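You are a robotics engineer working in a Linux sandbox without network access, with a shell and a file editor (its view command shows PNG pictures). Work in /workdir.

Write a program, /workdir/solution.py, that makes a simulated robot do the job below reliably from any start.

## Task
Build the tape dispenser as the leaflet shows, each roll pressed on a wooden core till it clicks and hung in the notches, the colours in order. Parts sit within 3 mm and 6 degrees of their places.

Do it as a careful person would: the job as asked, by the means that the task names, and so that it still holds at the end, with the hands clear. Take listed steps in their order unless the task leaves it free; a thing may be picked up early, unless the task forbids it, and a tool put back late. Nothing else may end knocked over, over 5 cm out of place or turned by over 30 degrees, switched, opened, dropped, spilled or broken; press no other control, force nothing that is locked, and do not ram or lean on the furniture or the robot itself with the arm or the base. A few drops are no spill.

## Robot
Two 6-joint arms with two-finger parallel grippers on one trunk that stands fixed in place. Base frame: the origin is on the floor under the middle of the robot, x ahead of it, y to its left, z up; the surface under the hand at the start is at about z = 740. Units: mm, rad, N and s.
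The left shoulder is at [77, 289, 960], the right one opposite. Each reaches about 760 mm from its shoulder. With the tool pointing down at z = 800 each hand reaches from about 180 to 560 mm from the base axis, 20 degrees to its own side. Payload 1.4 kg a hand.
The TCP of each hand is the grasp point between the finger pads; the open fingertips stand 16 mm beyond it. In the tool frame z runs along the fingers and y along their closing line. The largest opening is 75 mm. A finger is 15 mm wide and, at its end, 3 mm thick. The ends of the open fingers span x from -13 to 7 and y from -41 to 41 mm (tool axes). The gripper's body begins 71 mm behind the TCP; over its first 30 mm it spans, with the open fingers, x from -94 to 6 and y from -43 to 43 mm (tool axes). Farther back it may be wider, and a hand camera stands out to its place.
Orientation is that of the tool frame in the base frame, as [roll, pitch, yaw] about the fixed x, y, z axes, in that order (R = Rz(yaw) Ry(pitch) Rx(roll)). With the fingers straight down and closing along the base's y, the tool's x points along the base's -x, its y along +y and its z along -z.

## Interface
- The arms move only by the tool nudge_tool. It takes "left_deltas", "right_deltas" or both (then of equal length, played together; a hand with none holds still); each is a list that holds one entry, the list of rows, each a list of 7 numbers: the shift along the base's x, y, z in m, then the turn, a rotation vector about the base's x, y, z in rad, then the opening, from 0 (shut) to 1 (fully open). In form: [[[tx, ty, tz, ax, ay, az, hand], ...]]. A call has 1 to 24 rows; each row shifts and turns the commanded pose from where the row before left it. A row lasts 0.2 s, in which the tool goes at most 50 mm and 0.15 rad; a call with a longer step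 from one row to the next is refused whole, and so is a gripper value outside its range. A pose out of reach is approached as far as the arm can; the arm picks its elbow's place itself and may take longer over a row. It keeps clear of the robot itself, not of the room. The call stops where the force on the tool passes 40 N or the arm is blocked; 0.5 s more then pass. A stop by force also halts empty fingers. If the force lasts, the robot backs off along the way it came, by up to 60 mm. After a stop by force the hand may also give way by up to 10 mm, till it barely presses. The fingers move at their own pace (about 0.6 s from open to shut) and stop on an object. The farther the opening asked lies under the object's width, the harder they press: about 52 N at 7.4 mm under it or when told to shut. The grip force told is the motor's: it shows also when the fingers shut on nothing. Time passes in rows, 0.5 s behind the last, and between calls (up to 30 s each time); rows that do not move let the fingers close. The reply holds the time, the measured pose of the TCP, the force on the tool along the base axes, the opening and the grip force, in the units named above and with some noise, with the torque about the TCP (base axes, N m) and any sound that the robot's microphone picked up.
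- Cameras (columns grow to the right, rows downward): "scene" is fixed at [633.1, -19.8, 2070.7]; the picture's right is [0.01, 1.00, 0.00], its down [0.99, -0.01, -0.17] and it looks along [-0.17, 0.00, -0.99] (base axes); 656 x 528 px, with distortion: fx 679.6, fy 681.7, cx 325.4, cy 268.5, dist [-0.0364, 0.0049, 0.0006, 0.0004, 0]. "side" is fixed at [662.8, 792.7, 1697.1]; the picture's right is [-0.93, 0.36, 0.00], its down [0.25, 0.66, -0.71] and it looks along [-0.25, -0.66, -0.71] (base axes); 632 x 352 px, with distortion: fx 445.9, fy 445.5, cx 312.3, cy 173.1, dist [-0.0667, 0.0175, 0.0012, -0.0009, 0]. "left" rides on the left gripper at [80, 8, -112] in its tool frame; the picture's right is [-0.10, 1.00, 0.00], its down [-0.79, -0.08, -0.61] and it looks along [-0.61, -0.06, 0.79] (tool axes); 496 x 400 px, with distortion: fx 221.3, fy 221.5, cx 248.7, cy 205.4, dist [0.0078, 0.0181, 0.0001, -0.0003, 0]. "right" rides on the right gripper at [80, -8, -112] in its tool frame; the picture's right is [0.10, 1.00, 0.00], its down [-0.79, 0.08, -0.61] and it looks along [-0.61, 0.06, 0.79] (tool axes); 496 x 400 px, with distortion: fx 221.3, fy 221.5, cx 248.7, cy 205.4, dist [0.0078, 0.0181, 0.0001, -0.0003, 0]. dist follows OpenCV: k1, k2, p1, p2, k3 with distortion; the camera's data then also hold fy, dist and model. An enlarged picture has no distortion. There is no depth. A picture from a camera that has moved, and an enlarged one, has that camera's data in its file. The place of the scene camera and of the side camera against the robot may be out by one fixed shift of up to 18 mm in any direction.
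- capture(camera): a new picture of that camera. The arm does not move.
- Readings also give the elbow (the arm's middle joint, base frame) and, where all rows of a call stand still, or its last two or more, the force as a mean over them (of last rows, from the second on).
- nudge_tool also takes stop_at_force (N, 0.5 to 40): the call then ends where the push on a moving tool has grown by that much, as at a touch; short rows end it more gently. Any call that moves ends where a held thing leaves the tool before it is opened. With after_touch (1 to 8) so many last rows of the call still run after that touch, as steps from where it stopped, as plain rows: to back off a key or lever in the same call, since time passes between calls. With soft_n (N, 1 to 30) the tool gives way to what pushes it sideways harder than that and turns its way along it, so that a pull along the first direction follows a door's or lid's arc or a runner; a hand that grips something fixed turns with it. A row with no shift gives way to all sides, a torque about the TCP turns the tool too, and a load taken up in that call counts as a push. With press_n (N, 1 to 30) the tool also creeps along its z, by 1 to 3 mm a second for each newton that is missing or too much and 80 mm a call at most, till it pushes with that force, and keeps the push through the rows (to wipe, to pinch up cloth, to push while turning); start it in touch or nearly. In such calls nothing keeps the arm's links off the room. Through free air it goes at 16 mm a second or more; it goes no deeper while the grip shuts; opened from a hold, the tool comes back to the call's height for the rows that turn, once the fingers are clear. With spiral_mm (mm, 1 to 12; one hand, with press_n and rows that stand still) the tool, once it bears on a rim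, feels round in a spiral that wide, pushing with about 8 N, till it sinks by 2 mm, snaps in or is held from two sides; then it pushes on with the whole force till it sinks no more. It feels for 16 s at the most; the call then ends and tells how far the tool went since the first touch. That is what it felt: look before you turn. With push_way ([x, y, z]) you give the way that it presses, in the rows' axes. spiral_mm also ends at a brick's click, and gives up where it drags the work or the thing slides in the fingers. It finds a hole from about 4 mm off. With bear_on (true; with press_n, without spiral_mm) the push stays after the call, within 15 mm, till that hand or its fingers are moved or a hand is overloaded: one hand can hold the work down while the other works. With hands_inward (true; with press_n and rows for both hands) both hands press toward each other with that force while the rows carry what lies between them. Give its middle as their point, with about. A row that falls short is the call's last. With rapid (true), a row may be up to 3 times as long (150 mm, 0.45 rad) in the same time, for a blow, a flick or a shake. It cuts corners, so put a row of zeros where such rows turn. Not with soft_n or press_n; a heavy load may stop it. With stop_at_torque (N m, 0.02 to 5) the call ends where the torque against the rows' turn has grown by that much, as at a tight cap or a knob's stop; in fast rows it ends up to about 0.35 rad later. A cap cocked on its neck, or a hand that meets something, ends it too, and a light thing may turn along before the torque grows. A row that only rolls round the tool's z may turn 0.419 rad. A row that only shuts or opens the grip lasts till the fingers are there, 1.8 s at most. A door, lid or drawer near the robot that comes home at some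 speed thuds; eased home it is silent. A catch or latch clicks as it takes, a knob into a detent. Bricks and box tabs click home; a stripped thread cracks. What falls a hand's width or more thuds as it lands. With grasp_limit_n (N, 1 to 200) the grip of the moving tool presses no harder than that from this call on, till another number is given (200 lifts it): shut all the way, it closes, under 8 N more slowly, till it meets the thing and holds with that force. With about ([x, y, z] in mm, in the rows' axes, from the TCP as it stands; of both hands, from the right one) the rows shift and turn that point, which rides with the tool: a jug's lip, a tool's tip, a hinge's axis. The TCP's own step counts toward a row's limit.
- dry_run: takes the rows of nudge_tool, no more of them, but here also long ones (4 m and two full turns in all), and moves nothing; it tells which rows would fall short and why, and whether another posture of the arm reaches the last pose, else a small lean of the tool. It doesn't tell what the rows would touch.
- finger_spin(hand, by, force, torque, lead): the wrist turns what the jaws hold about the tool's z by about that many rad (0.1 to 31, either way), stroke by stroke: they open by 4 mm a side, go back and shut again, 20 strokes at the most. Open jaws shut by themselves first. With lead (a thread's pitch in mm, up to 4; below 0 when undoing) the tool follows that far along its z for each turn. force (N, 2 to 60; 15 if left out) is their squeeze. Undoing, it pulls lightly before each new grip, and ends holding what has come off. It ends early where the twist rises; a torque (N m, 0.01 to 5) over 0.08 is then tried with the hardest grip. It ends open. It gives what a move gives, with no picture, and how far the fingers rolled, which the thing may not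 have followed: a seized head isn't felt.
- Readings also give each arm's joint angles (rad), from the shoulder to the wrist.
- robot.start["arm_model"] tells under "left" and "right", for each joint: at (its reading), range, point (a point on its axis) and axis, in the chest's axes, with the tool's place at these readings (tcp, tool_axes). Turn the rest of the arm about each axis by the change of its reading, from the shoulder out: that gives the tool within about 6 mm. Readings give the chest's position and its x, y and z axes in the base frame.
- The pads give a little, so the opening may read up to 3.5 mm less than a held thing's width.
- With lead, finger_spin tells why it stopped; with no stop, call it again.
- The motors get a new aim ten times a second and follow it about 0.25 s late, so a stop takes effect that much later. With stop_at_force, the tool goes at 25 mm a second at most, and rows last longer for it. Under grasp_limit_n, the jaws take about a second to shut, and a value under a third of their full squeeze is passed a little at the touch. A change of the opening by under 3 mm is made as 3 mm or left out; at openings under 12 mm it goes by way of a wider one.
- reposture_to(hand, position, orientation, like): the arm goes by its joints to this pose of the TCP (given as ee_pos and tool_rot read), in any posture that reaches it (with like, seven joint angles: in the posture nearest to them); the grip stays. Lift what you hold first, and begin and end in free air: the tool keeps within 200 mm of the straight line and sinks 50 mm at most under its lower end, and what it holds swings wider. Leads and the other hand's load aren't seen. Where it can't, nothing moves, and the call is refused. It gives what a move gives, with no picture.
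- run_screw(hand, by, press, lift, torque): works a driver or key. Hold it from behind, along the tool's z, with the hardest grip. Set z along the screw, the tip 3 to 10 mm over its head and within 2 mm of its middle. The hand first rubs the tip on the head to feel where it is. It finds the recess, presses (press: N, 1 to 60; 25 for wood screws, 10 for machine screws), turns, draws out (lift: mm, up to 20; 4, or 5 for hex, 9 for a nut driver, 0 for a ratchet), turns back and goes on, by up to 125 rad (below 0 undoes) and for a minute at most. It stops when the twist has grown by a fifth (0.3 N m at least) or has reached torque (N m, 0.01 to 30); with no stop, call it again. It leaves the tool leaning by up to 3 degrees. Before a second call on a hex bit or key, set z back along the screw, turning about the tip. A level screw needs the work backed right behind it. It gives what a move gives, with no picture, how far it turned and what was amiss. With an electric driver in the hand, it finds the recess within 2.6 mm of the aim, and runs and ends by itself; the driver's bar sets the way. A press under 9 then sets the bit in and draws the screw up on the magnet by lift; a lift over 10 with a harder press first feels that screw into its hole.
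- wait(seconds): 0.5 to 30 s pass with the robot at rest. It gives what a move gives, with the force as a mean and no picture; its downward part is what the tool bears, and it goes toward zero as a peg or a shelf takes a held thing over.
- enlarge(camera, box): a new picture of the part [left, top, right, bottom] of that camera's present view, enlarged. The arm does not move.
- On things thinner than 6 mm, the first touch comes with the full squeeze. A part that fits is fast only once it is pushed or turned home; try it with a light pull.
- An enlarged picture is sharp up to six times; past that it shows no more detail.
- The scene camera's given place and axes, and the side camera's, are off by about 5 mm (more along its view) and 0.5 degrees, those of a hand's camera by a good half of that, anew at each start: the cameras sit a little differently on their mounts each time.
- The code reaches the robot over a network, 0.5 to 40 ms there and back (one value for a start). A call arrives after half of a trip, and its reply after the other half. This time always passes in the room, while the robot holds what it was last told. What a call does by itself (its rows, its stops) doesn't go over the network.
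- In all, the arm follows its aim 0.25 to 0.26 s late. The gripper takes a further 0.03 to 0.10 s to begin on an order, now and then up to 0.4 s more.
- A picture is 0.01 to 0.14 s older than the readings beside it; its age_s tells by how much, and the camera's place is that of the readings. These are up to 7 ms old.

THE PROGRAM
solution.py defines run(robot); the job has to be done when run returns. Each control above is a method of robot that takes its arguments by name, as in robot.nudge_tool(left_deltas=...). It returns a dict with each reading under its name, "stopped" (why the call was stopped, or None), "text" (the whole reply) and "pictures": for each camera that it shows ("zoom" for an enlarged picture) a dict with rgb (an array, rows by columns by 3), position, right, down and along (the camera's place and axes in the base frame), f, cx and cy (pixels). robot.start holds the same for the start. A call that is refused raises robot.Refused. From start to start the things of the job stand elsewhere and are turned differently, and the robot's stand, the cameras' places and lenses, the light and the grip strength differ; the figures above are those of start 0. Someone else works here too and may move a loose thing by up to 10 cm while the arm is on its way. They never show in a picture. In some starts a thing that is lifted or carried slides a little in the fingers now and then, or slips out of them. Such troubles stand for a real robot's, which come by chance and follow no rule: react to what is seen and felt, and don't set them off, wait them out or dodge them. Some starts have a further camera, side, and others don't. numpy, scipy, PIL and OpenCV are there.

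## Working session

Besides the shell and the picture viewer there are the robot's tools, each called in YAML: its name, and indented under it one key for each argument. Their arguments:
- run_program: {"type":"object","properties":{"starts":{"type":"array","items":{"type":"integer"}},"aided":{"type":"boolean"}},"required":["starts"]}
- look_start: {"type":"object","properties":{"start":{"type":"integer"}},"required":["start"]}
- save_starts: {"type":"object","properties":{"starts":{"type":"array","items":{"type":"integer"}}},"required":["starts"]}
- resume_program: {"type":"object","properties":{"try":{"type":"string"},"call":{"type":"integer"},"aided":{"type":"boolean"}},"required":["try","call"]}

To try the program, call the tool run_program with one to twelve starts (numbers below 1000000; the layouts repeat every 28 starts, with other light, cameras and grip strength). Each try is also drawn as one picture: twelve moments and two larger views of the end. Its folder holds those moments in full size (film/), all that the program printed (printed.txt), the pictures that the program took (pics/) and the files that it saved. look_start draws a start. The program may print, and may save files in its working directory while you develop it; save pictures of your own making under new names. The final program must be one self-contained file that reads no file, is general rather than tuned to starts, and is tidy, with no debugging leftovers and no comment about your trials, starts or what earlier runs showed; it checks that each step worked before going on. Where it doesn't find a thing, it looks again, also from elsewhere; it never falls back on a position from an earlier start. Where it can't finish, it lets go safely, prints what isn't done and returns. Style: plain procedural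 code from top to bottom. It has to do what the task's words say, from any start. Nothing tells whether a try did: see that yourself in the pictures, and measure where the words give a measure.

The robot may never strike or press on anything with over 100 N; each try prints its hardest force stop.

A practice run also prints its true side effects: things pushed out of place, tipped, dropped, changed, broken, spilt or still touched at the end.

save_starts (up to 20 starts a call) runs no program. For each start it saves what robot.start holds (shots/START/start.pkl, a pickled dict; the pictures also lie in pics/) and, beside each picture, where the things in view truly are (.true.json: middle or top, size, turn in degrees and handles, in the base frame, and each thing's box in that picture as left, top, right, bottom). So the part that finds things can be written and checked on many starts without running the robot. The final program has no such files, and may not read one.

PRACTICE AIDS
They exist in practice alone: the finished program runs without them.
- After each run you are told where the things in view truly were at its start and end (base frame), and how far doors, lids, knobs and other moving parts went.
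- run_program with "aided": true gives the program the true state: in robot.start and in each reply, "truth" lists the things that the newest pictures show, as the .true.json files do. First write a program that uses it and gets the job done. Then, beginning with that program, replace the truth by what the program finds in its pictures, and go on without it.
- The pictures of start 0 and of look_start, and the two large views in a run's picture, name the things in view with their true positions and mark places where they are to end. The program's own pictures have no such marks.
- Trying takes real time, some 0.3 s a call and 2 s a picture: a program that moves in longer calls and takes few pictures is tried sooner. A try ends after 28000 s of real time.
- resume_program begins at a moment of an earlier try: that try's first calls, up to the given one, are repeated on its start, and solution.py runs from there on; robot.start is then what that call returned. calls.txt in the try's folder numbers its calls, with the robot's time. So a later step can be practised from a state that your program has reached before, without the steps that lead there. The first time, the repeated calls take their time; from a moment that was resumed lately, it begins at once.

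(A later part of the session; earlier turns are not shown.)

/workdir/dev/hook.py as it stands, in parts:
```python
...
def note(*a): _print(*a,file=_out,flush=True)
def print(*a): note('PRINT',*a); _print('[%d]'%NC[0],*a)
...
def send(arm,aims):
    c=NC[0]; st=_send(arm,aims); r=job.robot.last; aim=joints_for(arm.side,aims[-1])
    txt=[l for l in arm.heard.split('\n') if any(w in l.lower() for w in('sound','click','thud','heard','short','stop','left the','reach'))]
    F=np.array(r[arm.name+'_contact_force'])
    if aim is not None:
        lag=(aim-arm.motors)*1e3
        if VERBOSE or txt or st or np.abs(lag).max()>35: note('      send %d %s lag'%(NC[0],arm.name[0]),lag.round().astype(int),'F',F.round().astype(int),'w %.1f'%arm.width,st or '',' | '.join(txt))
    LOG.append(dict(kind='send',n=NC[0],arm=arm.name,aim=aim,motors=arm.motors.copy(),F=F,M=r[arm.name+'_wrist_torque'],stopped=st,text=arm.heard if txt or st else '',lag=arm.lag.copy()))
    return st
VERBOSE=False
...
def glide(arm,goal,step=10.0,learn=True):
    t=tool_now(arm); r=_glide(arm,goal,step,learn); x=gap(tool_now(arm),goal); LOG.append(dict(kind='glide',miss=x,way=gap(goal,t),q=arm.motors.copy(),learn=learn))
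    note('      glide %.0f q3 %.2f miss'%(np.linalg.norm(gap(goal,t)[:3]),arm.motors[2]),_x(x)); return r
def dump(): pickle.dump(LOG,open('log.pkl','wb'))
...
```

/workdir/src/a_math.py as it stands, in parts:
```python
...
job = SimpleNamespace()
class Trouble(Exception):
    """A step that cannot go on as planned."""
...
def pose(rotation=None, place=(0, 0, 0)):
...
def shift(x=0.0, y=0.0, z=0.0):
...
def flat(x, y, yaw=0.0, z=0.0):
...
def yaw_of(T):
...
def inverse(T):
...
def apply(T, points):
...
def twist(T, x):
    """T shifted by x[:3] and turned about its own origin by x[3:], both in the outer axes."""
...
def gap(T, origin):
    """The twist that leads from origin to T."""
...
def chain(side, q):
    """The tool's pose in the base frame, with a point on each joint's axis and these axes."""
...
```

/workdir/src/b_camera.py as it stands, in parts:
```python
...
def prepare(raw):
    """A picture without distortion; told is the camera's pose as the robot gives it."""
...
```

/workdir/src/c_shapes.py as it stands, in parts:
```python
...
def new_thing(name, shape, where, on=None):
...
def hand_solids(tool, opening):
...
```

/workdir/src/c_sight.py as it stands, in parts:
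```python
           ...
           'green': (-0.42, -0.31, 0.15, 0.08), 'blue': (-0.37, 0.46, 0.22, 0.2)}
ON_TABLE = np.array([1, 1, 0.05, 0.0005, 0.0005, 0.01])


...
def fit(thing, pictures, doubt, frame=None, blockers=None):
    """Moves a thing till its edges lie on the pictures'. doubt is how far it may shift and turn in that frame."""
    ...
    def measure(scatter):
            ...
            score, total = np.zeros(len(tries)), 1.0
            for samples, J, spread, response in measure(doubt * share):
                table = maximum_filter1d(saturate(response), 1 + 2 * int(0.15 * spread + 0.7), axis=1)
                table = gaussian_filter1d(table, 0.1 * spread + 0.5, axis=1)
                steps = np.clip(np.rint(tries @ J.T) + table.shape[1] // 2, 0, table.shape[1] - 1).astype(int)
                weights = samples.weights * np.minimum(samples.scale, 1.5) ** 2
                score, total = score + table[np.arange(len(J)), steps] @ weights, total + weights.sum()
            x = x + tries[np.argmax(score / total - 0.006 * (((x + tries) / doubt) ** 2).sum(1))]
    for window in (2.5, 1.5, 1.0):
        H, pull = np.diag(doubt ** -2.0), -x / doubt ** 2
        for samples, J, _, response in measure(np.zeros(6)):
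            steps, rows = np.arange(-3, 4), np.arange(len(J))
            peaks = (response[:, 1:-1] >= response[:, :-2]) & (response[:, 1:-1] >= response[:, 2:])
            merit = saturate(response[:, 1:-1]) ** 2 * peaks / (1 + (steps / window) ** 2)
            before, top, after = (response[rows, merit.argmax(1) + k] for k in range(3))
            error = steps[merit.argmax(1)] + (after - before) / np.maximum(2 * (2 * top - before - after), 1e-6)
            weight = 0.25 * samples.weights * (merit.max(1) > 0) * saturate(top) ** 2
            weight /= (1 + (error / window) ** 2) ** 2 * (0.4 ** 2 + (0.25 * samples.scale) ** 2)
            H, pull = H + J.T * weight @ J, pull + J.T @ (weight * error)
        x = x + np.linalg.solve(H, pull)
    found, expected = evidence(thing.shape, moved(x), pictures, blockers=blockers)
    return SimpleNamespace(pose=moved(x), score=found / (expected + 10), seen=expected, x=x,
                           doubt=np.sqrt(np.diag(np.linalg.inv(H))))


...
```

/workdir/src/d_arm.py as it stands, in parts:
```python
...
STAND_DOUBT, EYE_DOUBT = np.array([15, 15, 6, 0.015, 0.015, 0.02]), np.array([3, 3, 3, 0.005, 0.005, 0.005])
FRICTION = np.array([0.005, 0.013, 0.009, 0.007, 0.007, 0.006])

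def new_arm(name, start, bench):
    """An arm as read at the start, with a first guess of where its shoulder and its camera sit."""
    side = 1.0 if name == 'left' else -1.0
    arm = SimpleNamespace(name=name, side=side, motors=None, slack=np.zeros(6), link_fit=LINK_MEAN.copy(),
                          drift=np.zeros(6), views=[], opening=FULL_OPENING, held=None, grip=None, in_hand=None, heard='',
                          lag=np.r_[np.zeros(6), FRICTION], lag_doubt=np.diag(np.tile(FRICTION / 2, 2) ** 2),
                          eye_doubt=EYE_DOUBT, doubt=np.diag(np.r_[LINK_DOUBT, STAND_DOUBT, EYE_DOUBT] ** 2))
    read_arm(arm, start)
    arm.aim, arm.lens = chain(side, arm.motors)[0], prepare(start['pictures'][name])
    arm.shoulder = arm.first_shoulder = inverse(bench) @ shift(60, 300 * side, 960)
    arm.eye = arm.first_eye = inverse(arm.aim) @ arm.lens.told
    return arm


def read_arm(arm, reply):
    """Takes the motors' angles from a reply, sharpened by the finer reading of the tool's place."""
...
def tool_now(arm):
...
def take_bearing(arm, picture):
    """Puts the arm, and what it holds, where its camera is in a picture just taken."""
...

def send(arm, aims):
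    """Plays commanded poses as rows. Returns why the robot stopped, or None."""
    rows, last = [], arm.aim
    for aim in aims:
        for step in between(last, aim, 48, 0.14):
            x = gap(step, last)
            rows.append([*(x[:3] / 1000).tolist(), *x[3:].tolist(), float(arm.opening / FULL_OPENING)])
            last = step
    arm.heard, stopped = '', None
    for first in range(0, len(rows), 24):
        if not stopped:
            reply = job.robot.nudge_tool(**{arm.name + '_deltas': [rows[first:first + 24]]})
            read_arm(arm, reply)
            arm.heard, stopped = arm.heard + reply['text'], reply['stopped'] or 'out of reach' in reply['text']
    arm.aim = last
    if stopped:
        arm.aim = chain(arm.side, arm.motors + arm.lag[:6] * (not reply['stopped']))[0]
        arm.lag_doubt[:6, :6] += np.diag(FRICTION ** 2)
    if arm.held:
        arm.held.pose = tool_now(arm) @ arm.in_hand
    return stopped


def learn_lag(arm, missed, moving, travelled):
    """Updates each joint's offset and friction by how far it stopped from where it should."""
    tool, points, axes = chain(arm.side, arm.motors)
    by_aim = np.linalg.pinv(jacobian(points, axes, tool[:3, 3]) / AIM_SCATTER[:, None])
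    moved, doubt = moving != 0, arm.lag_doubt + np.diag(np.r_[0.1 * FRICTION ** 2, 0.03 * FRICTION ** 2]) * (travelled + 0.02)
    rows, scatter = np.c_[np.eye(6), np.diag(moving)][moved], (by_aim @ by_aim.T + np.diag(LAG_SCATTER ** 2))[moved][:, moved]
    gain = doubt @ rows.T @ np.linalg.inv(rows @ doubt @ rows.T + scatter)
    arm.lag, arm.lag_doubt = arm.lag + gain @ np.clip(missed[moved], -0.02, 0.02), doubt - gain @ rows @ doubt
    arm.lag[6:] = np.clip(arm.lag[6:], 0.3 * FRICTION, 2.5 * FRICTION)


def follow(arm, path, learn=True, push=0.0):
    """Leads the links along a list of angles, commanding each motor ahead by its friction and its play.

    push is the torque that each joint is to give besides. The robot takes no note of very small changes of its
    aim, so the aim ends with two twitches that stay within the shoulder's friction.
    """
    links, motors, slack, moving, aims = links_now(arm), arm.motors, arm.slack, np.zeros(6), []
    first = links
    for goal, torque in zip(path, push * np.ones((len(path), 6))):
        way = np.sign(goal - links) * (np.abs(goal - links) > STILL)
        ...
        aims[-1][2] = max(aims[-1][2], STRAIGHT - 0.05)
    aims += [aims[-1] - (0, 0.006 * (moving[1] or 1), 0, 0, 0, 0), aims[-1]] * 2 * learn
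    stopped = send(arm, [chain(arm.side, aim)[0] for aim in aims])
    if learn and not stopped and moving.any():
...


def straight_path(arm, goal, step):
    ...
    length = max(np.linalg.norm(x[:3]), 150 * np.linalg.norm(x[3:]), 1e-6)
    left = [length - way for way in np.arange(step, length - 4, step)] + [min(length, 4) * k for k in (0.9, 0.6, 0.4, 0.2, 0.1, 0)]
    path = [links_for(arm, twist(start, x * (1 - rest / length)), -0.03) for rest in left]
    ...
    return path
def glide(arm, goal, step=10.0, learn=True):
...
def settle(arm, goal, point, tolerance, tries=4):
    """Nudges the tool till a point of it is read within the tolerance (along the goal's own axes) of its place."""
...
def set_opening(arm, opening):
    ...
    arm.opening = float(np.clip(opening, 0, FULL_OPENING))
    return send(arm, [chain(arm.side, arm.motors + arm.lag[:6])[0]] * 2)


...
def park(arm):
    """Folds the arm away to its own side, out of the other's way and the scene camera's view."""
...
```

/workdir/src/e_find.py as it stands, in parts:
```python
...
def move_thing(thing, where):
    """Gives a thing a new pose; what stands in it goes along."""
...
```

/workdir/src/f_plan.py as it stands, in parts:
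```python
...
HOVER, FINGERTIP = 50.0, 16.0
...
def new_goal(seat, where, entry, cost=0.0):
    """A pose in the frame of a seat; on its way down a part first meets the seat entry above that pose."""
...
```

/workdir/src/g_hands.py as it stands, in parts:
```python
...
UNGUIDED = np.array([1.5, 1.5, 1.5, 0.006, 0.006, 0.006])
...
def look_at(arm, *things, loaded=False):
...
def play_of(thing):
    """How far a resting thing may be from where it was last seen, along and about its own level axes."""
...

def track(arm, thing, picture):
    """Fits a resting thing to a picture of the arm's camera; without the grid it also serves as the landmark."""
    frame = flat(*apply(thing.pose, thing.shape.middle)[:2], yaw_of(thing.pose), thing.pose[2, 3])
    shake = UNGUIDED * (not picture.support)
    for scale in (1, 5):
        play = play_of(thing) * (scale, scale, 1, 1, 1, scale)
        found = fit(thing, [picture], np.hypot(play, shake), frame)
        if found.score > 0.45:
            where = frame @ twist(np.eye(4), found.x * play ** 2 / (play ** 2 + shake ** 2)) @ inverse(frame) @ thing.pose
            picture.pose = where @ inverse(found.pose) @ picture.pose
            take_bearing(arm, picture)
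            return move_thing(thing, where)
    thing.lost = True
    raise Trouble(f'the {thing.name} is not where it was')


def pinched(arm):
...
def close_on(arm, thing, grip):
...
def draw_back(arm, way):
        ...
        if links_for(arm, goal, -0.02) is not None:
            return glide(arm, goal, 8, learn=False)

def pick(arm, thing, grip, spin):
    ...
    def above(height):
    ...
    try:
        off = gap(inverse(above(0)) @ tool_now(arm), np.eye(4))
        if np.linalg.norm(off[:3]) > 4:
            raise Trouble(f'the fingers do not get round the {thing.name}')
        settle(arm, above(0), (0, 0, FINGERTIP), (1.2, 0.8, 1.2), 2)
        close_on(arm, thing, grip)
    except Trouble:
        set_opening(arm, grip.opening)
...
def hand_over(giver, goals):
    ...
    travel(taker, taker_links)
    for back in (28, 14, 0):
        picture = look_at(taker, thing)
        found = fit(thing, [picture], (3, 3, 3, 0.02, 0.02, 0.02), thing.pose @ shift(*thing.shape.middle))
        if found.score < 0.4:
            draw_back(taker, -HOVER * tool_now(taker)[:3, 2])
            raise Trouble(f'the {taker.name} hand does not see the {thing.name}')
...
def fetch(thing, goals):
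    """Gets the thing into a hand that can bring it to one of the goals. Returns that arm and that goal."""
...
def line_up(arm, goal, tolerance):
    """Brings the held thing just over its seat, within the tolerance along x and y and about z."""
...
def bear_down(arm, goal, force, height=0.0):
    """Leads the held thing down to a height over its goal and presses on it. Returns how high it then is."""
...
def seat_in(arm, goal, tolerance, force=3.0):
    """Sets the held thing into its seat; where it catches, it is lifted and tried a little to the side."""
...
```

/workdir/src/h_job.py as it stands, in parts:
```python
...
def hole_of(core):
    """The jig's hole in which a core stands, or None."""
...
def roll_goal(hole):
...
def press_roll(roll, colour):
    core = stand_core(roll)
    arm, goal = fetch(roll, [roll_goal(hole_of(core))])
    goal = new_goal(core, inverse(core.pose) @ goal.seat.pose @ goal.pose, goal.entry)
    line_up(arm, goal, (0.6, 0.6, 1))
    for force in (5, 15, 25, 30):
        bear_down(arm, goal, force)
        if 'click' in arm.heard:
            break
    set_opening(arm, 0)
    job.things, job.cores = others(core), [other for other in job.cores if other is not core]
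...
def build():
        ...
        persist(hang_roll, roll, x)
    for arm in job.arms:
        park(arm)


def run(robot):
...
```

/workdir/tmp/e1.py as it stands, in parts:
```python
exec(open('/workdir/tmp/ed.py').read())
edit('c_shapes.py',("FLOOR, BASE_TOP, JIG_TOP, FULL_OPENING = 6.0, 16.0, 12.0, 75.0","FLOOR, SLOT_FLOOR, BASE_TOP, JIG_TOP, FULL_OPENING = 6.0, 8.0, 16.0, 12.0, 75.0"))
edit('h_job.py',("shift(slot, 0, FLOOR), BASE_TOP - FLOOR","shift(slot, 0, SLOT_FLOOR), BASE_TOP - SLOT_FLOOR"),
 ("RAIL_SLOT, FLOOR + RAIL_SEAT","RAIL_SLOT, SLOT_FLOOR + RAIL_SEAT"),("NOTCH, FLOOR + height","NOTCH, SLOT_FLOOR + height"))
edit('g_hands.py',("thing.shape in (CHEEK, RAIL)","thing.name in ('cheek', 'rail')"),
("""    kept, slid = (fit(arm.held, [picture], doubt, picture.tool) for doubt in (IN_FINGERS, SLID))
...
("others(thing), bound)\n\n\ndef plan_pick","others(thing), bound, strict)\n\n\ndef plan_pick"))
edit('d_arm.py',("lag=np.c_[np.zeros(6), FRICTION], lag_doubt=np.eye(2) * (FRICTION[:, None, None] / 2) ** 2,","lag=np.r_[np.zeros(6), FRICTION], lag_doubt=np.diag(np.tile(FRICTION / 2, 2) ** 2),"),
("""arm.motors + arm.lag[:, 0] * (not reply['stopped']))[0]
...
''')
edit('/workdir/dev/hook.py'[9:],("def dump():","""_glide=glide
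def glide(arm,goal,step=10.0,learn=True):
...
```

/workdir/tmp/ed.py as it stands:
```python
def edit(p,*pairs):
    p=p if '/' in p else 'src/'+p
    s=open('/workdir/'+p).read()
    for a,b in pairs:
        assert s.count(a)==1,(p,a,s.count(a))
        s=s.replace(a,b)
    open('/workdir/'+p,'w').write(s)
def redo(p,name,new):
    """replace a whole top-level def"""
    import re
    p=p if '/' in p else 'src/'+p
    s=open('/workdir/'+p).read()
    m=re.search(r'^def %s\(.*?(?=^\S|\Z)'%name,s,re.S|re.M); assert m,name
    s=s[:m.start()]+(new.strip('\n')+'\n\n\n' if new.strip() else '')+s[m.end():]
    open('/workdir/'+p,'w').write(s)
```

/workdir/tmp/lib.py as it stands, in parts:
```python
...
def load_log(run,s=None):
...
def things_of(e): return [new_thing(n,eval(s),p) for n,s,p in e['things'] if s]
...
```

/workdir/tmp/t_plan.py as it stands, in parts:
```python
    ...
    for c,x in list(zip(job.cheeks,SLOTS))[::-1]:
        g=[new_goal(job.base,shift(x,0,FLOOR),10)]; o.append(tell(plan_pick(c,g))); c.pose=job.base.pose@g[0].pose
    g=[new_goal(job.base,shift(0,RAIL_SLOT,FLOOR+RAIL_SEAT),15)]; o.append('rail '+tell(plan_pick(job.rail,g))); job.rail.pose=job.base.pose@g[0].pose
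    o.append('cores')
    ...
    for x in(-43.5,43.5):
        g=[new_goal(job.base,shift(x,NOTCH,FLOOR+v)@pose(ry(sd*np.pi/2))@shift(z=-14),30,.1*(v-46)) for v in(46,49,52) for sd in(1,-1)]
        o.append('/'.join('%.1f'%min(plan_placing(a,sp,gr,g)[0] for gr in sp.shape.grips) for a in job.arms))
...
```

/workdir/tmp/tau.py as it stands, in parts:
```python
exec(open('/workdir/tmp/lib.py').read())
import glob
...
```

```bash
cd /workdir; grep -n "stops so far" -m1 -B8 -A3 runs/023_start5/debug.txt | cut -c1-300; awk '/^press_roll/{c++} c==3' runs/023_start21/debug.txt | cut -c1-170 | sed -n '90,135p'
```

```text
69-      fit cheek 0.65/279 [-0.1 0.3 0.0 | -0.0 -0.1 -0.1] +- [0.4 0.5 0.2] ERR [-0.24  0.2   0.  ] tilt 0/0.1
70-      glide 13 q3 0.89 miss [-0.4 1.3 4.9 | 0.4 0.2 0.1]
71-    sight 85 left n=267 jump [-0.2 -0.1 -0.1 | -0.0 0.0 0.0] tcp [144.8 181.5  82.8] w 24.0
72-      fit cheek 0.71/240 [0.1 0.2 0.0 | -0.0 -0.2 -0.1] +- [0.3 0.5 0.2] ERR [-0.19  0.45  0.01] tilt 0/0.3
73-      glide 11 q3 0.91 miss [0.2 -1.1 1.0 | -0.1 0.2 0.2]
74-      glide 27 q3 0.93 miss [-0.1 0.3 -1.3 | 0.0 -0.0 -0.0]
75-      glide 1 q3 0.92 miss [-0.4 0.4 1.5 | 0.0 -0.0 -0.0]
76-      glide 2 q3 0.94 miss [1.1 -1.4 -2.6 | -0.2 -0.2 -0.1]
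77:      send 90 l lag [ 3  4 -3  7 -8  2] F [-7  2  1] w 9.3 stopped in row 2 (left hand): the force on the tool passed its limit at 40 N (the readings are from after the stop); the commanded pose is now the measured one stops so far: 1, the hardest at 40 N | stopped in row 2 (left hand): the force
78-      send 91 l lag [ -2 -29 -10   8  -2   0] F [ 0  0 -2] w 9.0  stops so far: 1, the hardest at 40 N
79-      glide 50 q3 0.85 miss [-0.1 -0.5 -5.6 | -0.4 -0.1 0.0]
80-    sight 92 left n=152 jump [0.7 0.1 -0.1 | -0.0 -0.1 -0.0] tcp [145.2 181.1  92.9] w 9.0
      fit green roll 0.68/233 [0.0 -0.0 0.0 | 0.0 -0.1 -0.0] +- [0.3 0.1 0.5] ERR [ 0.49 -0.05  0.04] tilt 0/0.3
      fit green roll 0.68/233 [0.0 -0.0 0.1 | 0.0 -0.4 -0.0] +- [0.4 0.1 0.6] ERR [ 0.43 -0.05  0.12] tilt 0/0.5
      hold [0.5 0.0 0.0 | 0.0 -0.3 -0.0] ERR [ 0.49 -0.04  0.03] tilt 0/0.2
      fit core 0.63/55 [0.3 -0.2 -0.0 | -0.0 -0.0 -0.0] +- [0.3 0.2 0.1] ERR [-0.27 -0.09 -0.05] tilt 0/0.0
      glide 25 q3 1.08 miss [0.7 -0.9 -2.1 | -0.4 -0.2 0.0]
    sight 496 right n=1604 jump [-0.4 0.0 -0.2 | 0.0 0.0 -0.0] tcp [533.2 143.9  58.7] w 46.8
      fit green roll 0.79/233 [0.1 -0.0 -0.1 | 0.0 -0.1 -0.0] +- [0.3 0.1 0.5] ERR [ 0.08  0.15 -0.25] tilt 1/0.3
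      fit green roll 0.79/233 [0.1 -0.0 -0.1 | 0.0 -0.2 -0.0] +- [0.4 0.1 0.6] ERR [ 0.05  0.16 -0.21] tilt 1/0.2
      hold [0.5 -0.0 0.0 | 0.0 -0.3 -0.0] ERR [ 0.02  0.18 -0.15] tilt 1/0.4
      fit core 0.46/23 [0.0 -0.0 0.0 | -0.0 0.0 0.0] +- [0.3 0.6 0.1] ERR [-0.23 -0.08 -0.05] tilt 0/0.0
      glide 7 q3 1.09 miss [-0.1 1.0 0.3 | -0.0 -0.0 0.1]
      send 498 r lag [  2 -39  31 -19   8   0] F [ 0 -1 -2] w 46.8  
      glide 6 q3 1.08 miss [0.6 -2.6 -2.2 | -0.9 -0.2 0.0]
      glide 5 q3 1.09 miss [-0.3 1.4 1.9 | 0.2 0.1 0.1]
      send 500 r lag [  2 -36  23 -12   7   2] F [ 0  0 -2] w 46.8  
      glide 5 q3 1.08 miss [-0.1 0.3 0.4 | -0.0 0.0 0.1]
      glide 7 q3 1.10 miss [0.1 -0.2 0.0 | -0.0 0.0 0.1]
    sight 502 right n=1594 jump [0.1 -0.2 0.1 | -0.0 -0.0 0.0] tcp [533.1 144.4  51.6] w 46.8
      fit green roll 0.81/233 [0.1 -0.0 -0.1 | 0.0 -0.1 -0.0] +- [0.3 0.1 0.5] ERR [ 0.7  -0.64 -0.17] tilt 0/0.0
      fit green roll 0.81/233 [0.1 -0.0 -0.1 | 0.0 -0.1 -0.0] +- [0.4 0.1 0.6] ERR [ 0.7  -0.64 -0.17] tilt 0/0.0
      hold [0.5 0.0 0.0 | 0.0 -0.3 0.0] ERR [ 0.6  -0.6  -0.06] tilt 0/0.1
      fit core 0.37/19 [-0.0 0.0 0.0 | -0.0 0.0 -0.0] +- [0.4 0.9 0.1] ERR [-0.27 -0.09 -0.05] tilt 0/0.0
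      fit core 0.48/47 [-10.8 -6.9 -0.0 | -0.0 0.0 0.0] +- [0.5 0.4 0.1] ERR [ 8.41 -9.51 -0.05] tilt 0/0.0
      glide 14 q3 1.19 miss [-0.5 -0.4 -0.4 | 0.0 -0.0 0.1]
      glide 6 q3 1.19 miss [0.4 -0.2 1.1 | -0.2 -0.1 -0.0]
    sight 505 right n=1545 jump [0.2 0.0 -0.1 | -0.0 -0.0 -0.0] tcp [542.  135.2  52.5] w 46.8
      fit green roll 0.81/233 [-0.0 -0.0 0.0 | 0.0 -0.2 -0.0] +- [0.3 0.1 0.5] ERR [0.61 0.39 0.03] tilt 0/0.1
      fit green roll 0.81/233 [-0.1 -0.0 0.2 | 0.0 -0.5 -0.0] +- [0.3 0.1 0.6] ERR [0.48 0.4  0.18] tilt 0/0.3
      hold [0.5 0.0 0.0 | 0.0 -0.3 -0.0] ERR [0.67 0.42 0.01] tilt 0/0.2
      fit core 0.41/23 [-1.0 -0.1 -0.0 | 0.0 -0.0 -0.0] +- [0.5 0.8 0.1] ERR [  8.67 -10.5   -0.05] tilt 0/0.0
      fit core 0.43/23 [-1.2 -0.2 -0.0 | 0.0 -0.0 -0.0] +- [0.5 0.8 0.1] ERR [  8.83 -10.7   -0.05] tilt 0/0.0
PRINT mishap: the core is not where it was
search   (call 513, t 1114, real 973)
```

```bash
cd /workdir; grep -h END runs/023*/debug.txt; cat src/b_camera.py | sed -n '1,75p'
```

```text
END call 691 t 1458 real 1245 cpu 114
END call 666 t 1481 real 1197 cpu 116
END call 554 t 1188 real 983 cpu 100
END call 622 t 1308 real 1115 cpu 115
# ---------------------------------------------------------------- pictures and the mat's grid

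TABLE_HEIGHT = 740.0
MAT_LOW, MAT_HIGH = np.array([-15.0, -25.0]), np.array([655.0, 265.0])
AREA_LOW, AREA_HIGH = np.array([-60.0, -60.0]), np.array([720.0, 450.0])


def prepare(raw):
    """A picture without distortion; told is the camera's pose as the robot gives it."""
    rgb = raw['rgb']
    if 'dist' in raw:
        lens = np.array([[raw['f'], 0, raw['cx']], [0, raw.get('fy', raw['f']), raw['cy']], [0, 0, 1]])
        ideal = np.array([[raw['f'], 0, raw['cx']], [0, raw['f'], raw['cy']], [0, 0, 1]])
        maps = cv2.initUndistortRectifyMap(lens, np.array(raw['dist'], float), None, ideal, rgb.shape[1::-1],
                                           cv2.CV_32F)
        rgb = cv2.remap(rgb, *maps, cv2.INTER_CUBIC, borderMode=cv2.BORDER_REPLICATE)
    axes = Rotation.from_matrix(np.array([raw['right'], raw['down'], raw['along']]).T).as_matrix()
    return SimpleNamespace(rgb=rgb.astype(np.float32), f=raw['f'], centre=np.array([raw['cx'], raw['cy']]) - 0.5,
                           size=np.array(rgb.shape[1::-1]), told=pose(axes, raw['position']), pose=None,
                           hand=[], chroma=None)


def photograph(camera, box=None):
    if box is None:
        return prepare(job.robot.capture(camera=camera)['pictures'][camera])
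    return prepare(job.robot.enlarge(camera=camera, box=[int(edge) for edge in box])['pictures']['zoom'])


def project(picture, points):
    local = (np.asarray(points, float) - picture.pose[:3, 3]) @ picture.pose[:3, :3]
    return picture.f * local[..., :2] / np.maximum(local[..., 2:], 1e-3) + picture.centre


def in_frame(picture, pixels, border=2):
    return np.all((pixels > border) & (pixels < picture.size - 1 - border), axis=-1)


def rays(picture, pixels):
    return np.concatenate([(pixels - picture.centre) / picture.f, np.ones(pixels.shape[:-1] + (1,))], axis=-1)


def sample(image, pixels):
    """The image's values at any array of pixel places."""
    places = np.clip(pixels, -1e4, 1e4).astype(np.float32).reshape(-1, 2)
    padded = np.concatenate([places, np.zeros((1024 - len(places) % 1024, 2), np.float32)]).reshape(-1, 1024, 2)
    values = cv2.remap(image, padded, None, cv2.INTER_LINEAR).reshape((-1,) + image.shape[2:])
    return values[:len(places)].reshape(pixels.shape[:-1] + image.shape[2:])


def plane_points(low, high, step, z=0.0):
    x, y = np.meshgrid(*(np.arange(*span) for span in zip(low, high, step * np.ones(2))))
    return np.stack([x, y, np.full(x.shape, z)], axis=-1)


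def mat_mask(picture):
    red, green, blue = cv2.split(cv2.GaussianBlur(picture.rgb, (0, 0), 1.2) + 4)
    return ((green > 1.2 * red) & (blue > 0.72 * green) & (blue < 1.25 * green)).astype(np.float32)


def grid_lines(picture):
    """Points on the light lines of the mat: rays through each, along its line and beside it, and its strength."""
    sigma = 1.1 if picture.f < 900 else 1.5
    light = np.log(picture.rgb.mean(2) + 12)
    x = np.arange(-7, 8)
    bell = np.exp(-x * x / 2 / sigma ** 2) / (sigma * np.sqrt(2 * np.pi))
    taps = [bell, bell * x / sigma ** 2, bell * (x * x - sigma ** 2) / sigma ** 4]
    gx, gy, xx, xy, yy = (cv2.sepFilter2D(light, cv2.CV_32F, taps[a], taps[b])
                          for a, b in ((1, 0), (0, 1), (2, 0), (1, 1), (0, 2)))
    root = np.hypot(xx - yy, 2 * xy)
    ridge = (root - xx - yy) / 2
    angle = 0.5 * np.arctan2(-2 * xy, yy - xx)
    offset = (gx * np.cos(angle) + gy * np.sin(angle)) / np.maximum(ridge, 1e-6)
    found = (ridge > 0.004) & (np.abs(offset) < 0.55) & (np.abs(root - ridge) < 0.45 * ridge)
    normals = np.c_[np.cos(angle[found]), np.sin(angle[found])]
    pixels = np.argwhere(found)[:, ::-1] + offset[found][:, None] * normals
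```

```bash
cd /workdir; cat > tmp/e2.py <<'EOF'
exec(open('/workdir/tmp/ed.py').read())
edit('c_sight.py',("""    for window in (2.5, 1.5, 1.0):
        H, pull = np.diag(doubt ** -2.0), -x / doubt ** 2
        for samples, J, _, response in measure(np.zeros(6)):
            steps, rows = np.arange(-3, 4), np.arange(len(J))
""","""    shrink, prior = 0.0, np.r_[doubt, EDGE_DOUBT] ** -2.0
    for window in (2.5, 1.5, 1.0):
        H, pull = np.diag(prior), -prior * np.r_[x, shrink]
        for samples, J, _, response in measure(np.zeros(6)):
            steps, rows, J = np.arange(-3, 4) - shrink * samples.scale[:, None], np.arange(len(J)), np.c_[J, samples.scale]
"""),
("error = steps[merit.argmax(1)] + (after","error = steps[rows, merit.argmax(1)] + (after"),
("""        x = x + np.linalg.solve(H, pull)
""","""        step = np.linalg.solve(H, pull)
        x, shrink = x + step[:6], shrink + step[6]
"""),
("doubt=np.sqrt(np.diag(np.linalg.inv(H))))","doubt=np.sqrt(np.diag(np.linalg.inv(H)))[:6], shrink=shrink)"),
("ON_TABLE = np.array([1, 1, 0.05, 0.0005, 0.0005, 0.01])","ON_TABLE = np.array([1, 1, 0.05, 0.0005, 0.0005, 0.01])\nEDGE_DOUBT = 0.3  # by how many mm blur may make a whole outline look smaller or larger"))
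EOF
python tmp/e2.py; sed -n 1,55p tmp/lib.py
cat > tmp/refit.py <<'EOF'
exec(open('/workdir/tmp/lib.py').read())
import collections
def tl(tr): return tr['things'] if isinstance(tr,dict) else tr
def true_mid(e,name,near):
    key=name.replace(' roll',' tape'); c=[apply(inverse(e['bench']),np.array(q['centre'])+(0,0,.5*(name=='cheek'))) for q in tl(e['truth']) if key in q['name']]
    return min(c,key=lambda p:np.linalg.norm(p-near)) if c else None
R=collections.defaultdict(list)
for s in sys.argv[2:]:
  for e in load_log(sys.argv[1],s):
    if e['kind']!='sight' or e['bench'] is None or not e['truth']: continue
    for f in e['fits'][:1]:
        sh=eval(f['shape']); p=e['pic']; mid=apply(f['pose'],sh.middle); t=true_mid(e,f['name'],mid)
        if t is None or p.support<300 or np.linalg.norm(t-mid)>6 or not(e['held']==f['name'] or np.allclose(f['doubt'][:3],3)): continue
        p.pose=f['camera']; tool=p.pose@inverse(e['eye']); p.hand=hand_solids(tool,e['width']); TH=things_of(e)
        bl=[b for b in TH if not(b.shape is sh and np.abs(b.pose-f['first']).max()<8)]; o=[]
        for EDGE_DOUBT in(.001,.15,.4):
            g=fit(new_thing('',sh,shift(*(t-mid))@f['pose']),[p],f['doubt'],f['frame'],bl); o.append(np.r_[(apply(g.pose,sh.middle)-t)@tool[:3,:3],g.shrink])
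        R[f['shape'].split('[')[0],'held' if e['held']==f['name'] else 'other','face' if e['width']<40 and 'SPOOL' in f['shape'] else ''].append(o)
for k,v in R.items():
    v=np.array(v); print(k,len(v)); 
    for j in range(3): print('    mean',v[:,j].mean(0).round(2),'sd',v[:,j].std(0).round(2))
EOF
python tmp/refit.py 023 8 10 21
```

```text
import sys,glob,pickle,json,time; sys.path.insert(0,'/workdir/tmp')
from mont import mont
for _f in sorted(glob.glob('/workdir/src/*.py')): exec(compile(open(_f).read(),_f,'exec'))
np.set_printoptions(precision=2,suppress=True,linewidth=200)
def load_start(s): return pickle.load(open(f'/workdir/shots/{s}/start.pkl','rb'))
def truths(s):
    th={}
    for f in glob.glob(f'/workdir/shots/{s%28}/pics/*.true.json'):
        for t in json.load(open(f))['things']: th[(t['name'],tuple(t['centre']))]=t
    return list(th.values())
def bench_truth(s):
    r=[t for t in truths(s) if t['name']=='combed rail'][0]
    return flat(*r['centre'][:2],np.radians(r['yaw']),740)@shift(-125,-70)
def bgr(p): return np.clip(p.rgb[...,::-1],0,255).astype('u1').copy()
def ortho(p,low,high,step=1,z=0): return np.clip(sample(p.rgb,project(p,plane_points(low,high,step,z)))[::-1,:,::-1],0,255).astype('u1').copy()
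def rect(p,O,U,V,ur,vr,res=.15,tick=5):
    us=np.arange(*ur,res);vs=np.arange(vr[1],vr[0],-res);A,B=np.meshgrid(us,vs)
    X=np.array(O,float)+A[...,None]*np.array(U,float)+B[...,None]*np.array(V,float)
    o=np.clip(sample(p.rgb,project(p,X))[...,::-1],0,255).astype('u1').copy()
    for a in np.arange(np.ceil(ur[0]/tick)*tick,ur[1],tick):
        for b in np.arange(np.ceil(vr[0]/tick)*tick,vr[1],tick):
            cv2.circle(o,(int(round((a-ur[0])/res)),int(round((vr[1]-b)/res))),1,(255,0,255),-1)
        if a%(2*tick)==0: cv2.putText(o,'%d'%a,(int((a-ur[0])/res)-10,o.shape[0]-3),0,.4,(255,0,255),1)
    for b in np.arange(np.ceil(vr[0]/tick)*tick,vr[1],tick):
        if b%(2*tick)==0: cv2.putText(o,'%d'%b,(0,int((vr[1]-b)/res)+4),0,.4,(255,0,255),1)
    return o
def load_log(run,s=None):
    L=pickle.load(open(glob.glob(f'/workdir/runs/{run}*/log.pkl' if s is None else f'/workdir/runs/{run}_start{s}/log.pkl')[0],'rb'))
    for e in L:
        if 'pic' in e:
            p=e['pic']; p.rgb=cv2.imdecode(p.rgb,1)[...,::-1].astype('f4'); p.chroma=None; p.hand=hand_solids(p.pose@inverse(e['eye']),e['width']) if 'eye' in e else []
    return L
S15=[2,4,5,7,9,11,12,13,15,19,21,27]
def tiles_of(L): return [e['pic'] for e in L if e['kind']=='scene' and e['cam']=='scene'][1:7]
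def mosaic(tiles,low=(-60,-60),high=(720,450),step=1,z=0):
    P=plane_points(low,high,step,z); out=np.zeros(P.shape[:2]+(3,),'f4'); best=np.full(P.shape[:2],0.)
    for p in tiles:
        px=project(p,P); d=np.minimum(px,p.size-1-px).min(-1); m=d>best; out[m]=sample(p.rgb,px)[m]; best[m]=d[m]
    return np.clip(out[::-1,:,::-1],0,255).astype('u1').copy()

def overlay(p,things,k=2,crop=None,blockers=None):
    im=cv2.resize(bgr(p),None,fx=k,fy=k,interpolation=cv2.INTER_CUBIC); allp=[]
    for t in things:
        if t.shape.edges is None: continue
        S=edge_samples(p,t.shape,t.pose,[b for b in (things if blockers is None else blockers) if b is not t])
        for q in S.pixels: cv2.circle(im,tuple(np.rint((q+.5)*k-.5).astype(int)),1,(255,0,255),-1)
    if crop is not None:
        px=(project(p,apply(crop.pose,crop.shape.corners))+.5)*k; c=(px.min(0)+px.max(0))/2; r=np.ptp(px,axis=0).max()/2*1.3
        im=cv2.warpAffine(im,np.array([[1,0,r-c[0]],[0,1,r-c[1]]]).round(),(int(2*r),int(2*r)))
    return im
def scene_of(run,s):
    L=load_log(run,s); job.things=[]; job.scene=L[0]['pic']; T=tiles_of(L); find_mat(job.scene); refine_scene(T); return L,T

def things_of(e): return [new_thing(n,eval(s),p) for n,s,p in e['things'] if s]
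def entry(L,n): return [e for e in L if e['kind']=='sight' and e['pic'].n==n][0]
('CHEEK', 'held', '') 48
    mean [ 0.55 -0.    0.43 -0.  ] sd [0.44 0.09 0.8  0.  ]
    mean [ 0.52 -0.    0.48 -0.03] sd [0.42 0.09 0.72 0.08]
    mean [ 0.48 -0.    0.58 -0.06] sd [0.43 0.1  0.67 0.2 ]
('RAIL', 'held', '') 36
    mean [-0.07  0.    0.56 -0.  ] sd [0.55 0.15 0.65 0.  ]
    mean [-0.1   0.01  0.63 -0.02] sd [0.55 0.15 0.66 0.07]
    mean [-0.12  0.01  0.66 -0.03] sd [0.55 0.14 0.66 0.18]
('RAIL', 'other', '') 6
    mean [-0.76 -0.3   0.39  0.  ] sd [1.41 0.16 0.79 0.  ]
    mean [-0.77 -0.3   0.31  0.  ] sd [1.43 0.16 0.73 0.02]
    mean [-0.77 -0.3   0.27  0.  ] sd [1.44 0.16 0.69 0.04]
('CORE', 'held', '') 44
    mean [ 0.05 -0.01  0.8   0.  ] sd [0.37 0.03 0.4  0.  ]
    mean [ 0.09 -0.01  0.74  0.04] sd [0.34 0.03 0.38 0.04]
    mean [ 0.19 -0.01  0.57  0.11] sd [0.29 0.04 0.35 0.12]
('ROLLS', 'held', '') 49
    mean [ 0.18 -0.04 -0.08 -0.  ] sd [0.52 0.1  0.49 0.  ]
    mean [ 0.06 -0.04  0.11 -0.05] sd [0.51 0.11 0.46 0.03]
    mean [-0.1  -0.04  0.37 -0.11] sd [0.53 0.11 0.49 0.07]
('SPOOLS', 'held', '') 13
    mean [ 0.32  0.03 -0.38 -0.  ] sd [0.42 0.15 0.7  0.  ]
    mean [ 0.23  0.03 -0.24 -0.04] sd [0.43 0.16 0.73 0.04]
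    mean [ 0.1   0.03 -0.03 -0.09] sd [0.46 0.16 0.82 0.11]
('SPOOLS', 'other', 'face') 11
    mean [-0.09 -0.46  0.66  0.  ] sd [0.7  0.44 0.96 0.  ]
    mean [-0.04 -0.45  0.59  0.02] sd [0.65 0.44 0.89 0.02]
    mean [ 0.03 -0.43  0.39  0.06] sd [0.63 0.45 0.68 0.09]
('SPOOLS', 'held', 'face') 12
    mean [ 0.39 -0.05 -0.4  -0.  ] sd [0.38 0.05 0.6  0.  ]
    mean [ 0.39 -0.05 -0.45 -0.04] sd [0.39 0.05 0.63 0.04]
    mean [ 0.23 -0.04 -0.34 -0.23] sd [0.33 0.04 0.53 0.2 ]
```

```bash
cd /workdir; cat > tmp/e3.py <<'EOF'
exec(open('/workdir/tmp/ed.py').read())
edit('d_arm.py',("FRICTION = np.array([0.005, 0.013, 0.009, 0.007, 0.007, 0.006])","FRICTION = np.array([0.005, 0.016, 0.007, 0.004, 0.005, 0.005])"),
("heard='',\n","heard='',\n"),
("lag=np.r_[np.zeros(6), FRICTION], lag_doubt=np.diag(np.tile(FRICTION / 2, 2) ** 2),","lag=np.r_[np.zeros(6), FRICTION], lag_doubt=np.diag(np.tile(FRICTION / 3, 2) ** 2), aim=None,"),
("""    arm.aim, arm.lens = chain(side, arm.motors)[0], prepare(start['pictures'][name])
""","""    arm.lens = prepare(start['pictures'][name])
"""),
("inverse(arm.aim) @ arm.lens.told","inverse(chain(side, arm.motors)[0]) @ arm.lens.told"),
("""    if stopped:
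        arm.aim = chain(arm.side, arm.motors + arm.lag[:6] * (not reply['stopped']))[0]
        arm.lag_doubt[:6, :6] += np.diag(FRICTION ** 2)
""","""    if stopped:
        reset_aim(arm)
"""),
("def send(arm, aims):","""def reset_aim(arm):
    \"\"\"Tells the arm to stay where it is, so that the commanded pose, on which all rows build, is known.\"\"\"
    arm.aim = chain(arm.side, arm.motors)[0]
    try:
        read_arm(arm, job.robot.reposture_to(hand=arm.name, position=arm.aim[:3, 3].tolist(),
                                             orientation=Rotation.from_matrix(arm.aim[:3, :3]).as_euler('xyz').tolist(),
                                             like=np.insert(arm.motors, 2, 0).tolist()))
    except job.robot.Refused:
        arm.lag_doubt[:6, :6] += np.diag(FRICTION ** 2)


def send(arm, aims):"""),
("""    push is the torque that each joint is to give besides. The robot takes no note of very small changes of its
    aim, so the aim ends with two twitches that stay within the shoulder's friction.
""","""    push is the torque that each joint is to give besides.
"""),
("    aims += [aims[-1] - (0, 0.006 * (moving[1] or 1), 0, 0, 0, 0), aims[-1]] * 2 * learn\n",""),
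("np.r_[0.1 * FRICTION ** 2, 0.03 * FRICTION ** 2]) * (travelled + 0.02)","np.tile(0.03 * FRICTION ** 2, 2)) * (travelled + 0.03)"),
("""    gain = doubt @ rows.T @ np.linalg.inv(rows @ doubt @ rows.T + scatter)
    arm.lag, arm.lag_doubt = arm.lag + gain @ np.clip(missed[moved], -0.02, 0.02), doubt - gain @ rows @ doubt
""","""    weight = np.linalg.inv(rows @ doubt @ rows.T + scatter)
    gain = doubt @ rows.T @ weight / (1 + missed[moved] @ weight @ missed[moved] / 40)
    arm.lag, arm.lag_doubt = arm.lag + gain @ missed[moved], doubt - gain @ rows @ doubt
"""),
("(0.9, 0.6, 0.4, 0.2, 0.1, 0)]","(0.9, 0.5, 0.2, 0)]"),
("""    return send(arm, [chain(arm.side, arm.motors + arm.lag[:6])[0]] * 2)
""","""    if send(arm, [chain(arm.side, arm.motors + arm.lag[:6])[0]] * 2):
        send(arm, [arm.aim] * 2)
"""))
edit('e_find.py',("""    for arm in job.arms:
        park(arm)
    job.scene = photograph""","""    for arm in job.arms:
        reset_aim(arm)
        park(arm)
    job.scene = photograph"""))
redo('g_hands.py','track','''
def track(arm, thing, picture):
    """Fits a resting thing to a picture of the arm's camera; without the grid it also serves as the landmark."""
    frame = flat(*apply(thing.pose, thing.shape.middle)[:2], yaw_of(thing.pose), thing.pose[2, 3])
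    shake = UNGUIDED * (not picture.support)
    for scale, needed in ((1, 0.45), (5, 0.58)):
        play = play_of(thing) * (scale, scale, 1, 1, 1, scale)
        found = fit(thing, [picture], np.hypot(play, shake), frame)
        if found.score > needed:
            where = frame @ twist(np.eye(4), found.x * play ** 2 / (play ** 2 + shake ** 2)) @ inverse(frame) @ thing.pose
            picture.pose = where @ inverse(found.pose) @ picture.pose
            take_bearing(arm, picture)
            return move_thing(thing, where)
    thing.lost = True
    raise Trouble(f'the {thing.name} is not where it was')
''')
edit('g_hands.py',("""        off = gap(inverse(above(0)) @ tool_now(arm), np.eye(4))
        if np.linalg.norm(off[:3]) > 4:
            raise Trouble(f'the fingers do not get round the {thing.name}')
        settle(arm, above(0), (0, 0, FINGERTIP), (1.2, 0.8, 1.2), 2)
""","""        settle(arm, above(0), (0, 0, FINGERTIP), (1.4, 1.0, 1.4))
        if np.linalg.norm(gap(tool_now(arm), above(0))[:3]) > 4.5:
            raise Trouble(f'the fingers do not get round the {thing.name}')
"""),
("            return glide(arm, goal, 8, learn=False)","            return glide(arm, goal, 8)"),
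("""    for back in (28, 14, 0):
        picture = look_at(taker, thing)
        found = fit(thing, [picture], (3, 3, 3, 0.02, 0.02, 0.02), thing.pose @ shift(*thing.shape.middle))
""","""    for back in (28, 14, 0):
        thing.pose = tool_now(giver) @ giver.in_hand
        picture = look_at(taker, thing)
        found = fit(thing, [picture], (1.5, 1.5, 1.5, 0.015, 0.015, 0.015), thing.pose @ shift(*thing.shape.middle))
"""),
("(1.2, 0.8, 1.2), 2)\n    try:\n        close_on(taker","(1.2, 0.8, 1.2))\n    try:\n        close_on(taker"))
edit('h_job.py',("""    arm, goal = fetch(roll, [roll_goal(hole_of(core))])
    goal = new_goal(core, inverse(core.pose) @ goal.seat.pose @ goal.pose, goal.entry)
    line_up(arm, goal, (0.6, 0.6, 1))
    for force in (5, 15, 25, 30):
        bear_down(arm, goal, force)
        if 'click' in arm.heard:
            break
""","""    arm, goal = fetch(roll, [roll_goal(apply(inverse(job.jig.pose), core.pose[:3, 3])[:2])])
    seat_in(arm, goal, (0.8, 0.8, 1), 5)
    for force in (15, 25, 32, 40, 46):
        if 'snap' in arm.heard or 'click' in arm.heard:
            break
        bear_down(arm, goal, force)
"""))
edit('dev/hook.py',("for w in('sound','click','thud','heard','short','stop','left the','reach'))]","for w in('sound','click','thud','heard','short','stopped','left the','reach'))]"),
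("if VERBOSE or txt or st or np.abs(lag).max()>35:","if VERBOSE or txt or st:"),("st or '',' | '.join(txt))","' | '.join(txt)[:150])"),
("    note('      glide %.0f","    if np.linalg.norm(x[:3])>4: note('      glide %.0f"))
EOF
python tmp/e3.py; ./mk.sh dev/hook.py; sed -i 's/shift(x,0,FLOOR),10/shift(x,0,SLOT_FLOOR),8/; s/FLOOR+RAIL_SEAT/SLOT_FLOOR+RAIL_SEAT/; s/NOTCH,FLOOR+v/NOTCH,SLOT_FLOOR+v/; s/'"'"'%2d y%4d'"'"'%(s,np.degrees(yaw_of(job.base.pose)))/'"'"'%2d %4d (%d,%d) y%4d'"'"'%(s,np.degrees(yaw_of(bench_truth(s))),*job.base.pose[:2,3],np.degrees(yaw_of(job.base.pose)))/' tmp/t_plan.py; (python tmp/t_plan.py $(seq 0 13) > tmp/p1.txt &  python tmp/t_plan.py $(seq 14 27) > tmp/p2.txt; wait); cat tmp/p1.txt tmp/p2.txt
```

```text
 0 -135 (306,168) y  -1 L29/0.1 L29/0.1 L29/0.1 L29/0.1 L40/0.1 rail L10/0.4 cores R0/0.0 R10/0.0 R10/0.0 L19/0.1 rolls -- R0/0.2 R19/0.2 R19/0.2 hang 0.7/0.2 0.6/0.2 4s
 1 -135 (315,169) y   0 L50/0.2 L50/0.3 L50/0.3 L50/0.6 L50/0.9 rail R29/0.9 cores R10/0.0 R0/0.0 rolls R0/0.2 R0/0.2 R10/0.2 R0/0.2 hang 1.0/0.2 1.0/0.2 3s
 2 -135 (287,135) y  69 -- L50/0.3 L50/0.3 L50/0.3 L59/0.6 rail -- cores R19/0.1 R0/0.0 rolls R0/0.2 R0/0.2 R10/0.2 R0/0.2 hang 0.2/0.3 0.2/0.6 3s
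 3 -135 (308,171) y  -2 L50/0.2 L50/0.3 L50/0.3 L50/0.6 L50/0.9 rail R29/0.9 cores R0/0.1 R0/0.0 R0/0.0 R0/0.0 rolls R0/0.2 R0/0.2 R10/0.2 R10/0.2 hang 1.0/0.2 1.0/0.2 3s
 4 -135 (330,128) y -78 L40/0.2 L40/0.3 L50/1.6 -- -- rail L19/0.5 cores R40/0.3 R0/0.0 R0/0.0 R19/0.1 rolls R0/0.2 R0/0.2 R10/0.2 R19/0.2 hang 0.2/0.2 0.2/0.2 4s
 5 -135 (315,178) y -11 L40/0.1 L40/0.2 L50/0.2 L50/0.3 L50/0.6 rail R40/1.1 cores R0/0.1 R19/0.1 R0/0.0 rolls R40/0.6 R0/0.2 R19/0.2 R0/0.2 hang 0.7/0.2 0.7/0.2 3s
 6  -90 (315,170) y   0 R40/0.1 L40/0.2 L40/0.1 L29/0.1 L29/0.1 rail R19/0.5 cores R10/0.1 R0/0.0 R10/0.0 R10/0.0 rolls R0/0.2 R0/0.2 R40/0.9 R0/0.2 hang 0.2/0.2 0.2/0.2 3s
 7 -135 (281,58) y  99 L29/0.2 L40/0.2 L40/0.2 L50/0.3 L50/0.5 rail L0/1.8 cores L29/0.2 R10/0.1 R0/0.0 R0/0.0 rolls R0/0.2 R0/0.2 -- R0/0.2 hang 0.2/0.6 0.2/0.7 3s
 8 -135 (325,168) y   0 L40/0.1 L40/0.2 L50/0.2 L50/0.3 L50/0.6 rail R40/1.1 cores R0/0.0 R10/0.0 R10/0.1 R19/0.1 rolls R0/0.2 R19/0.3 R19/0.2 R0/0.2 hang 0.7/0.2 0.7/0.2 4s
 9 -135 (273,153) y-101 -- -- -- -- -- rail L19/0.6 cores R10/0.0 R0/0.0 R0/0.0 rolls R10/0.3 R0/0.2 L10/0.2 R0/0.2 hang 0.2/0.7 0.2/0.8 3s
10  -90 (336,184) y  -5 L29/0.1 L29/0.1 L19/0.1 L19/0.0 L19/0.0 rail L10/0.5 cores R10/0.1 R10/0.0 R0/0.1 R19/0.1 rolls R0/0.2 R0/0.2 R29/0.5 R0/0.2 hang 0.2/0.2 0.2/0.2 3s
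11 -135 (306,96) y   9 L40/0.1 L40/0.2 L50/0.4 L59/0.5 L59/0.9 rail L19/0.6 cores R10/0.1 R19/0.1 L10/0.1 R19/0.1 rolls R0/0.2 L10/0.2 R0/0.2 R0/0.2 hang 0.2/0.2 0.3/0.2 4s
12  -90 (317,140) y 133 -- -- -- -- -- rail -- cores R10/0.0 R40/0.4 R10/0.0 rolls -- R10/0.2 R10/0.2 R10/0.2 hang 0.7/0.2 0.7/0.2 4s
13  -90 (298,164) y  12 L29/0.1 L19/0.0 L19/0.0 L10/0.0 L10/0.0 rail L10/0.4 cores -- R40/0.3 R0/0.0 rolls R10/0.2 R19/0.3 R0/0.2 R0/0.2 hang 0.2/0.5 0.2/0.3 3s
14 -135 (311,135) y 128 -- -- -- -- -- rail -- cores R0/0.0 R0/0.0 R0/0.1 R10/0.1 rolls R0/0.2 R19/0.3 R19/0.2 R0/0.2 hang 0.2/0.2 0.2/0.2 4s
15 -135 (306,63) y -52 L29/0.1 L40/0.2 L40/0.2 L50/0.3 L50/0.4 rail L10/0.3 cores R19/0.1 R10/0.1 R10/0.1 R10/0.0 rolls R0/0.2 R0/0.2 R10/0.2 R19/0.2 hang 0.2/0.2 0.2/0.2 3s
16  -90 (342,95) y  91 L10/0.9 -- -- -- -- rail L10/0.4 cores L19/0.1 L19/0.1 R19/0.1 L19/0.1 rolls R0/0.2 R0/0.2 R0/0.2 R0/0.2 hang 0.4/0.4 0.2/0.2 3s
17 -135 (321,48) y  99 -- -- -- -- -- rail -- cores R10/0.0 R0/0.0 rolls R0/0.2 R10/0.2 R19/0.2 R10/0.3 hang 0.2/0.2 0.2/0.2 3s
18 -135 (326,182) y   6 L29/0.1 L40/0.1 L40/0.2 L50/0.2 L50/0.4 rail L10/0.6 cores R10/0.0 R0/0.0 L10/0.1 R10/0.0 rolls R0/0.2 R0/0.2 R0/0.2 L10/0.2 hang 0.7/0.2 0.7/0.2 3s
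19 -135 (306,144) y-103 -- -- -- -- -- rail L19/0.6 cores R0/0.0 R0/0.0 R29/0.2 rolls R50/1.1 R0/0.2 R19/0.2 R0/0.2 hang 0.2/0.3 0.2/0.3 3s
20 -135 (308,164) y   0 L40/0.1 L40/0.1 L40/0.1 L50/0.2 L50/0.2 rail R29/0.8 cores R10/0.0 R0/0.1 rolls R0/0.2 R0/0.2 R19/0.2 R0/0.2 hang 0.7/0.2 0.7/0.2 3s
21  -90 (294,171) y  -2 L19/0.0 L19/0.0 L19/0.0 L19/0.0 L10/0.0 rail L10/0.4 cores R10/0.0 R10/0.1 R29/0.2 rolls R10/0.2 R19/0.3 R0/0.2 R0/0.2 hang 0.2/0.2 0.2/0.2 3s
22 -135 (289,149) y -96 -- -- -- -- -- rail L19/0.6 cores R0/0.0 R0/0.0 rolls R0/0.2 L19/0.4 R19/0.2 R0/0.2 hang 0.2/0.2 0.2/0.3 3s
23 -135 (325,182) y   9 L40/0.1 L40/0.2 L50/0.2 L50/0.3 L50/0.6 rail R40/1.1 cores R0/0.0 R10/0.0 rolls R0/0.2 R19/0.3 R19/0.2 R0/0.2 hang 0.7/0.2 0.9/0.2 3s
24 -135 (319,189) y   2 L29/0.1 L29/0.1 L40/0.1 L40/0.1 L50/0.2 rail L10/0.6 cores R0/0.0 R29/0.4 R10/0.1 rolls R19/0.2 R0/0.2 R0/0.2 L10/0.3 hang 0.7/0.2 0.7/0.2 3s
25 -135 (302,185) y  -2 L40/0.1 L40/0.2 L50/0.2 L50/0.3 L50/0.6 rail R40/1.1 cores R0/0.0 R0/0.0 R10/0.1 R0/0.0 rolls R0/0.2 R19/0.3 R10/0.2 R0/0.2 hang 0.9/0.2 0.8/0.2 3s
26 -135 (301,144) y  95 -- -- L29/0.3 L40/0.2 L40/0.4 rail -- cores L19/0.1 R10/0.0 R0/0.0 R0/0.1 rolls R0/0.2 R0/0.2 R0/0.2 R0/0.2 hang 0.2/0.2 0.2/0.2 4s
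27  -90 (334,177) y   5 L10/0.0 L10/0.0 L10/0.0 L10/0.0 L10/0.0 rail L0/0.5 cores R0/0.0 R0/0.0 L10/0.1 rolls R19/0.3 L0/0.2 R0/0.2 L10/0.2 hang 0.2/0.2 0.2/0.2 4s
```

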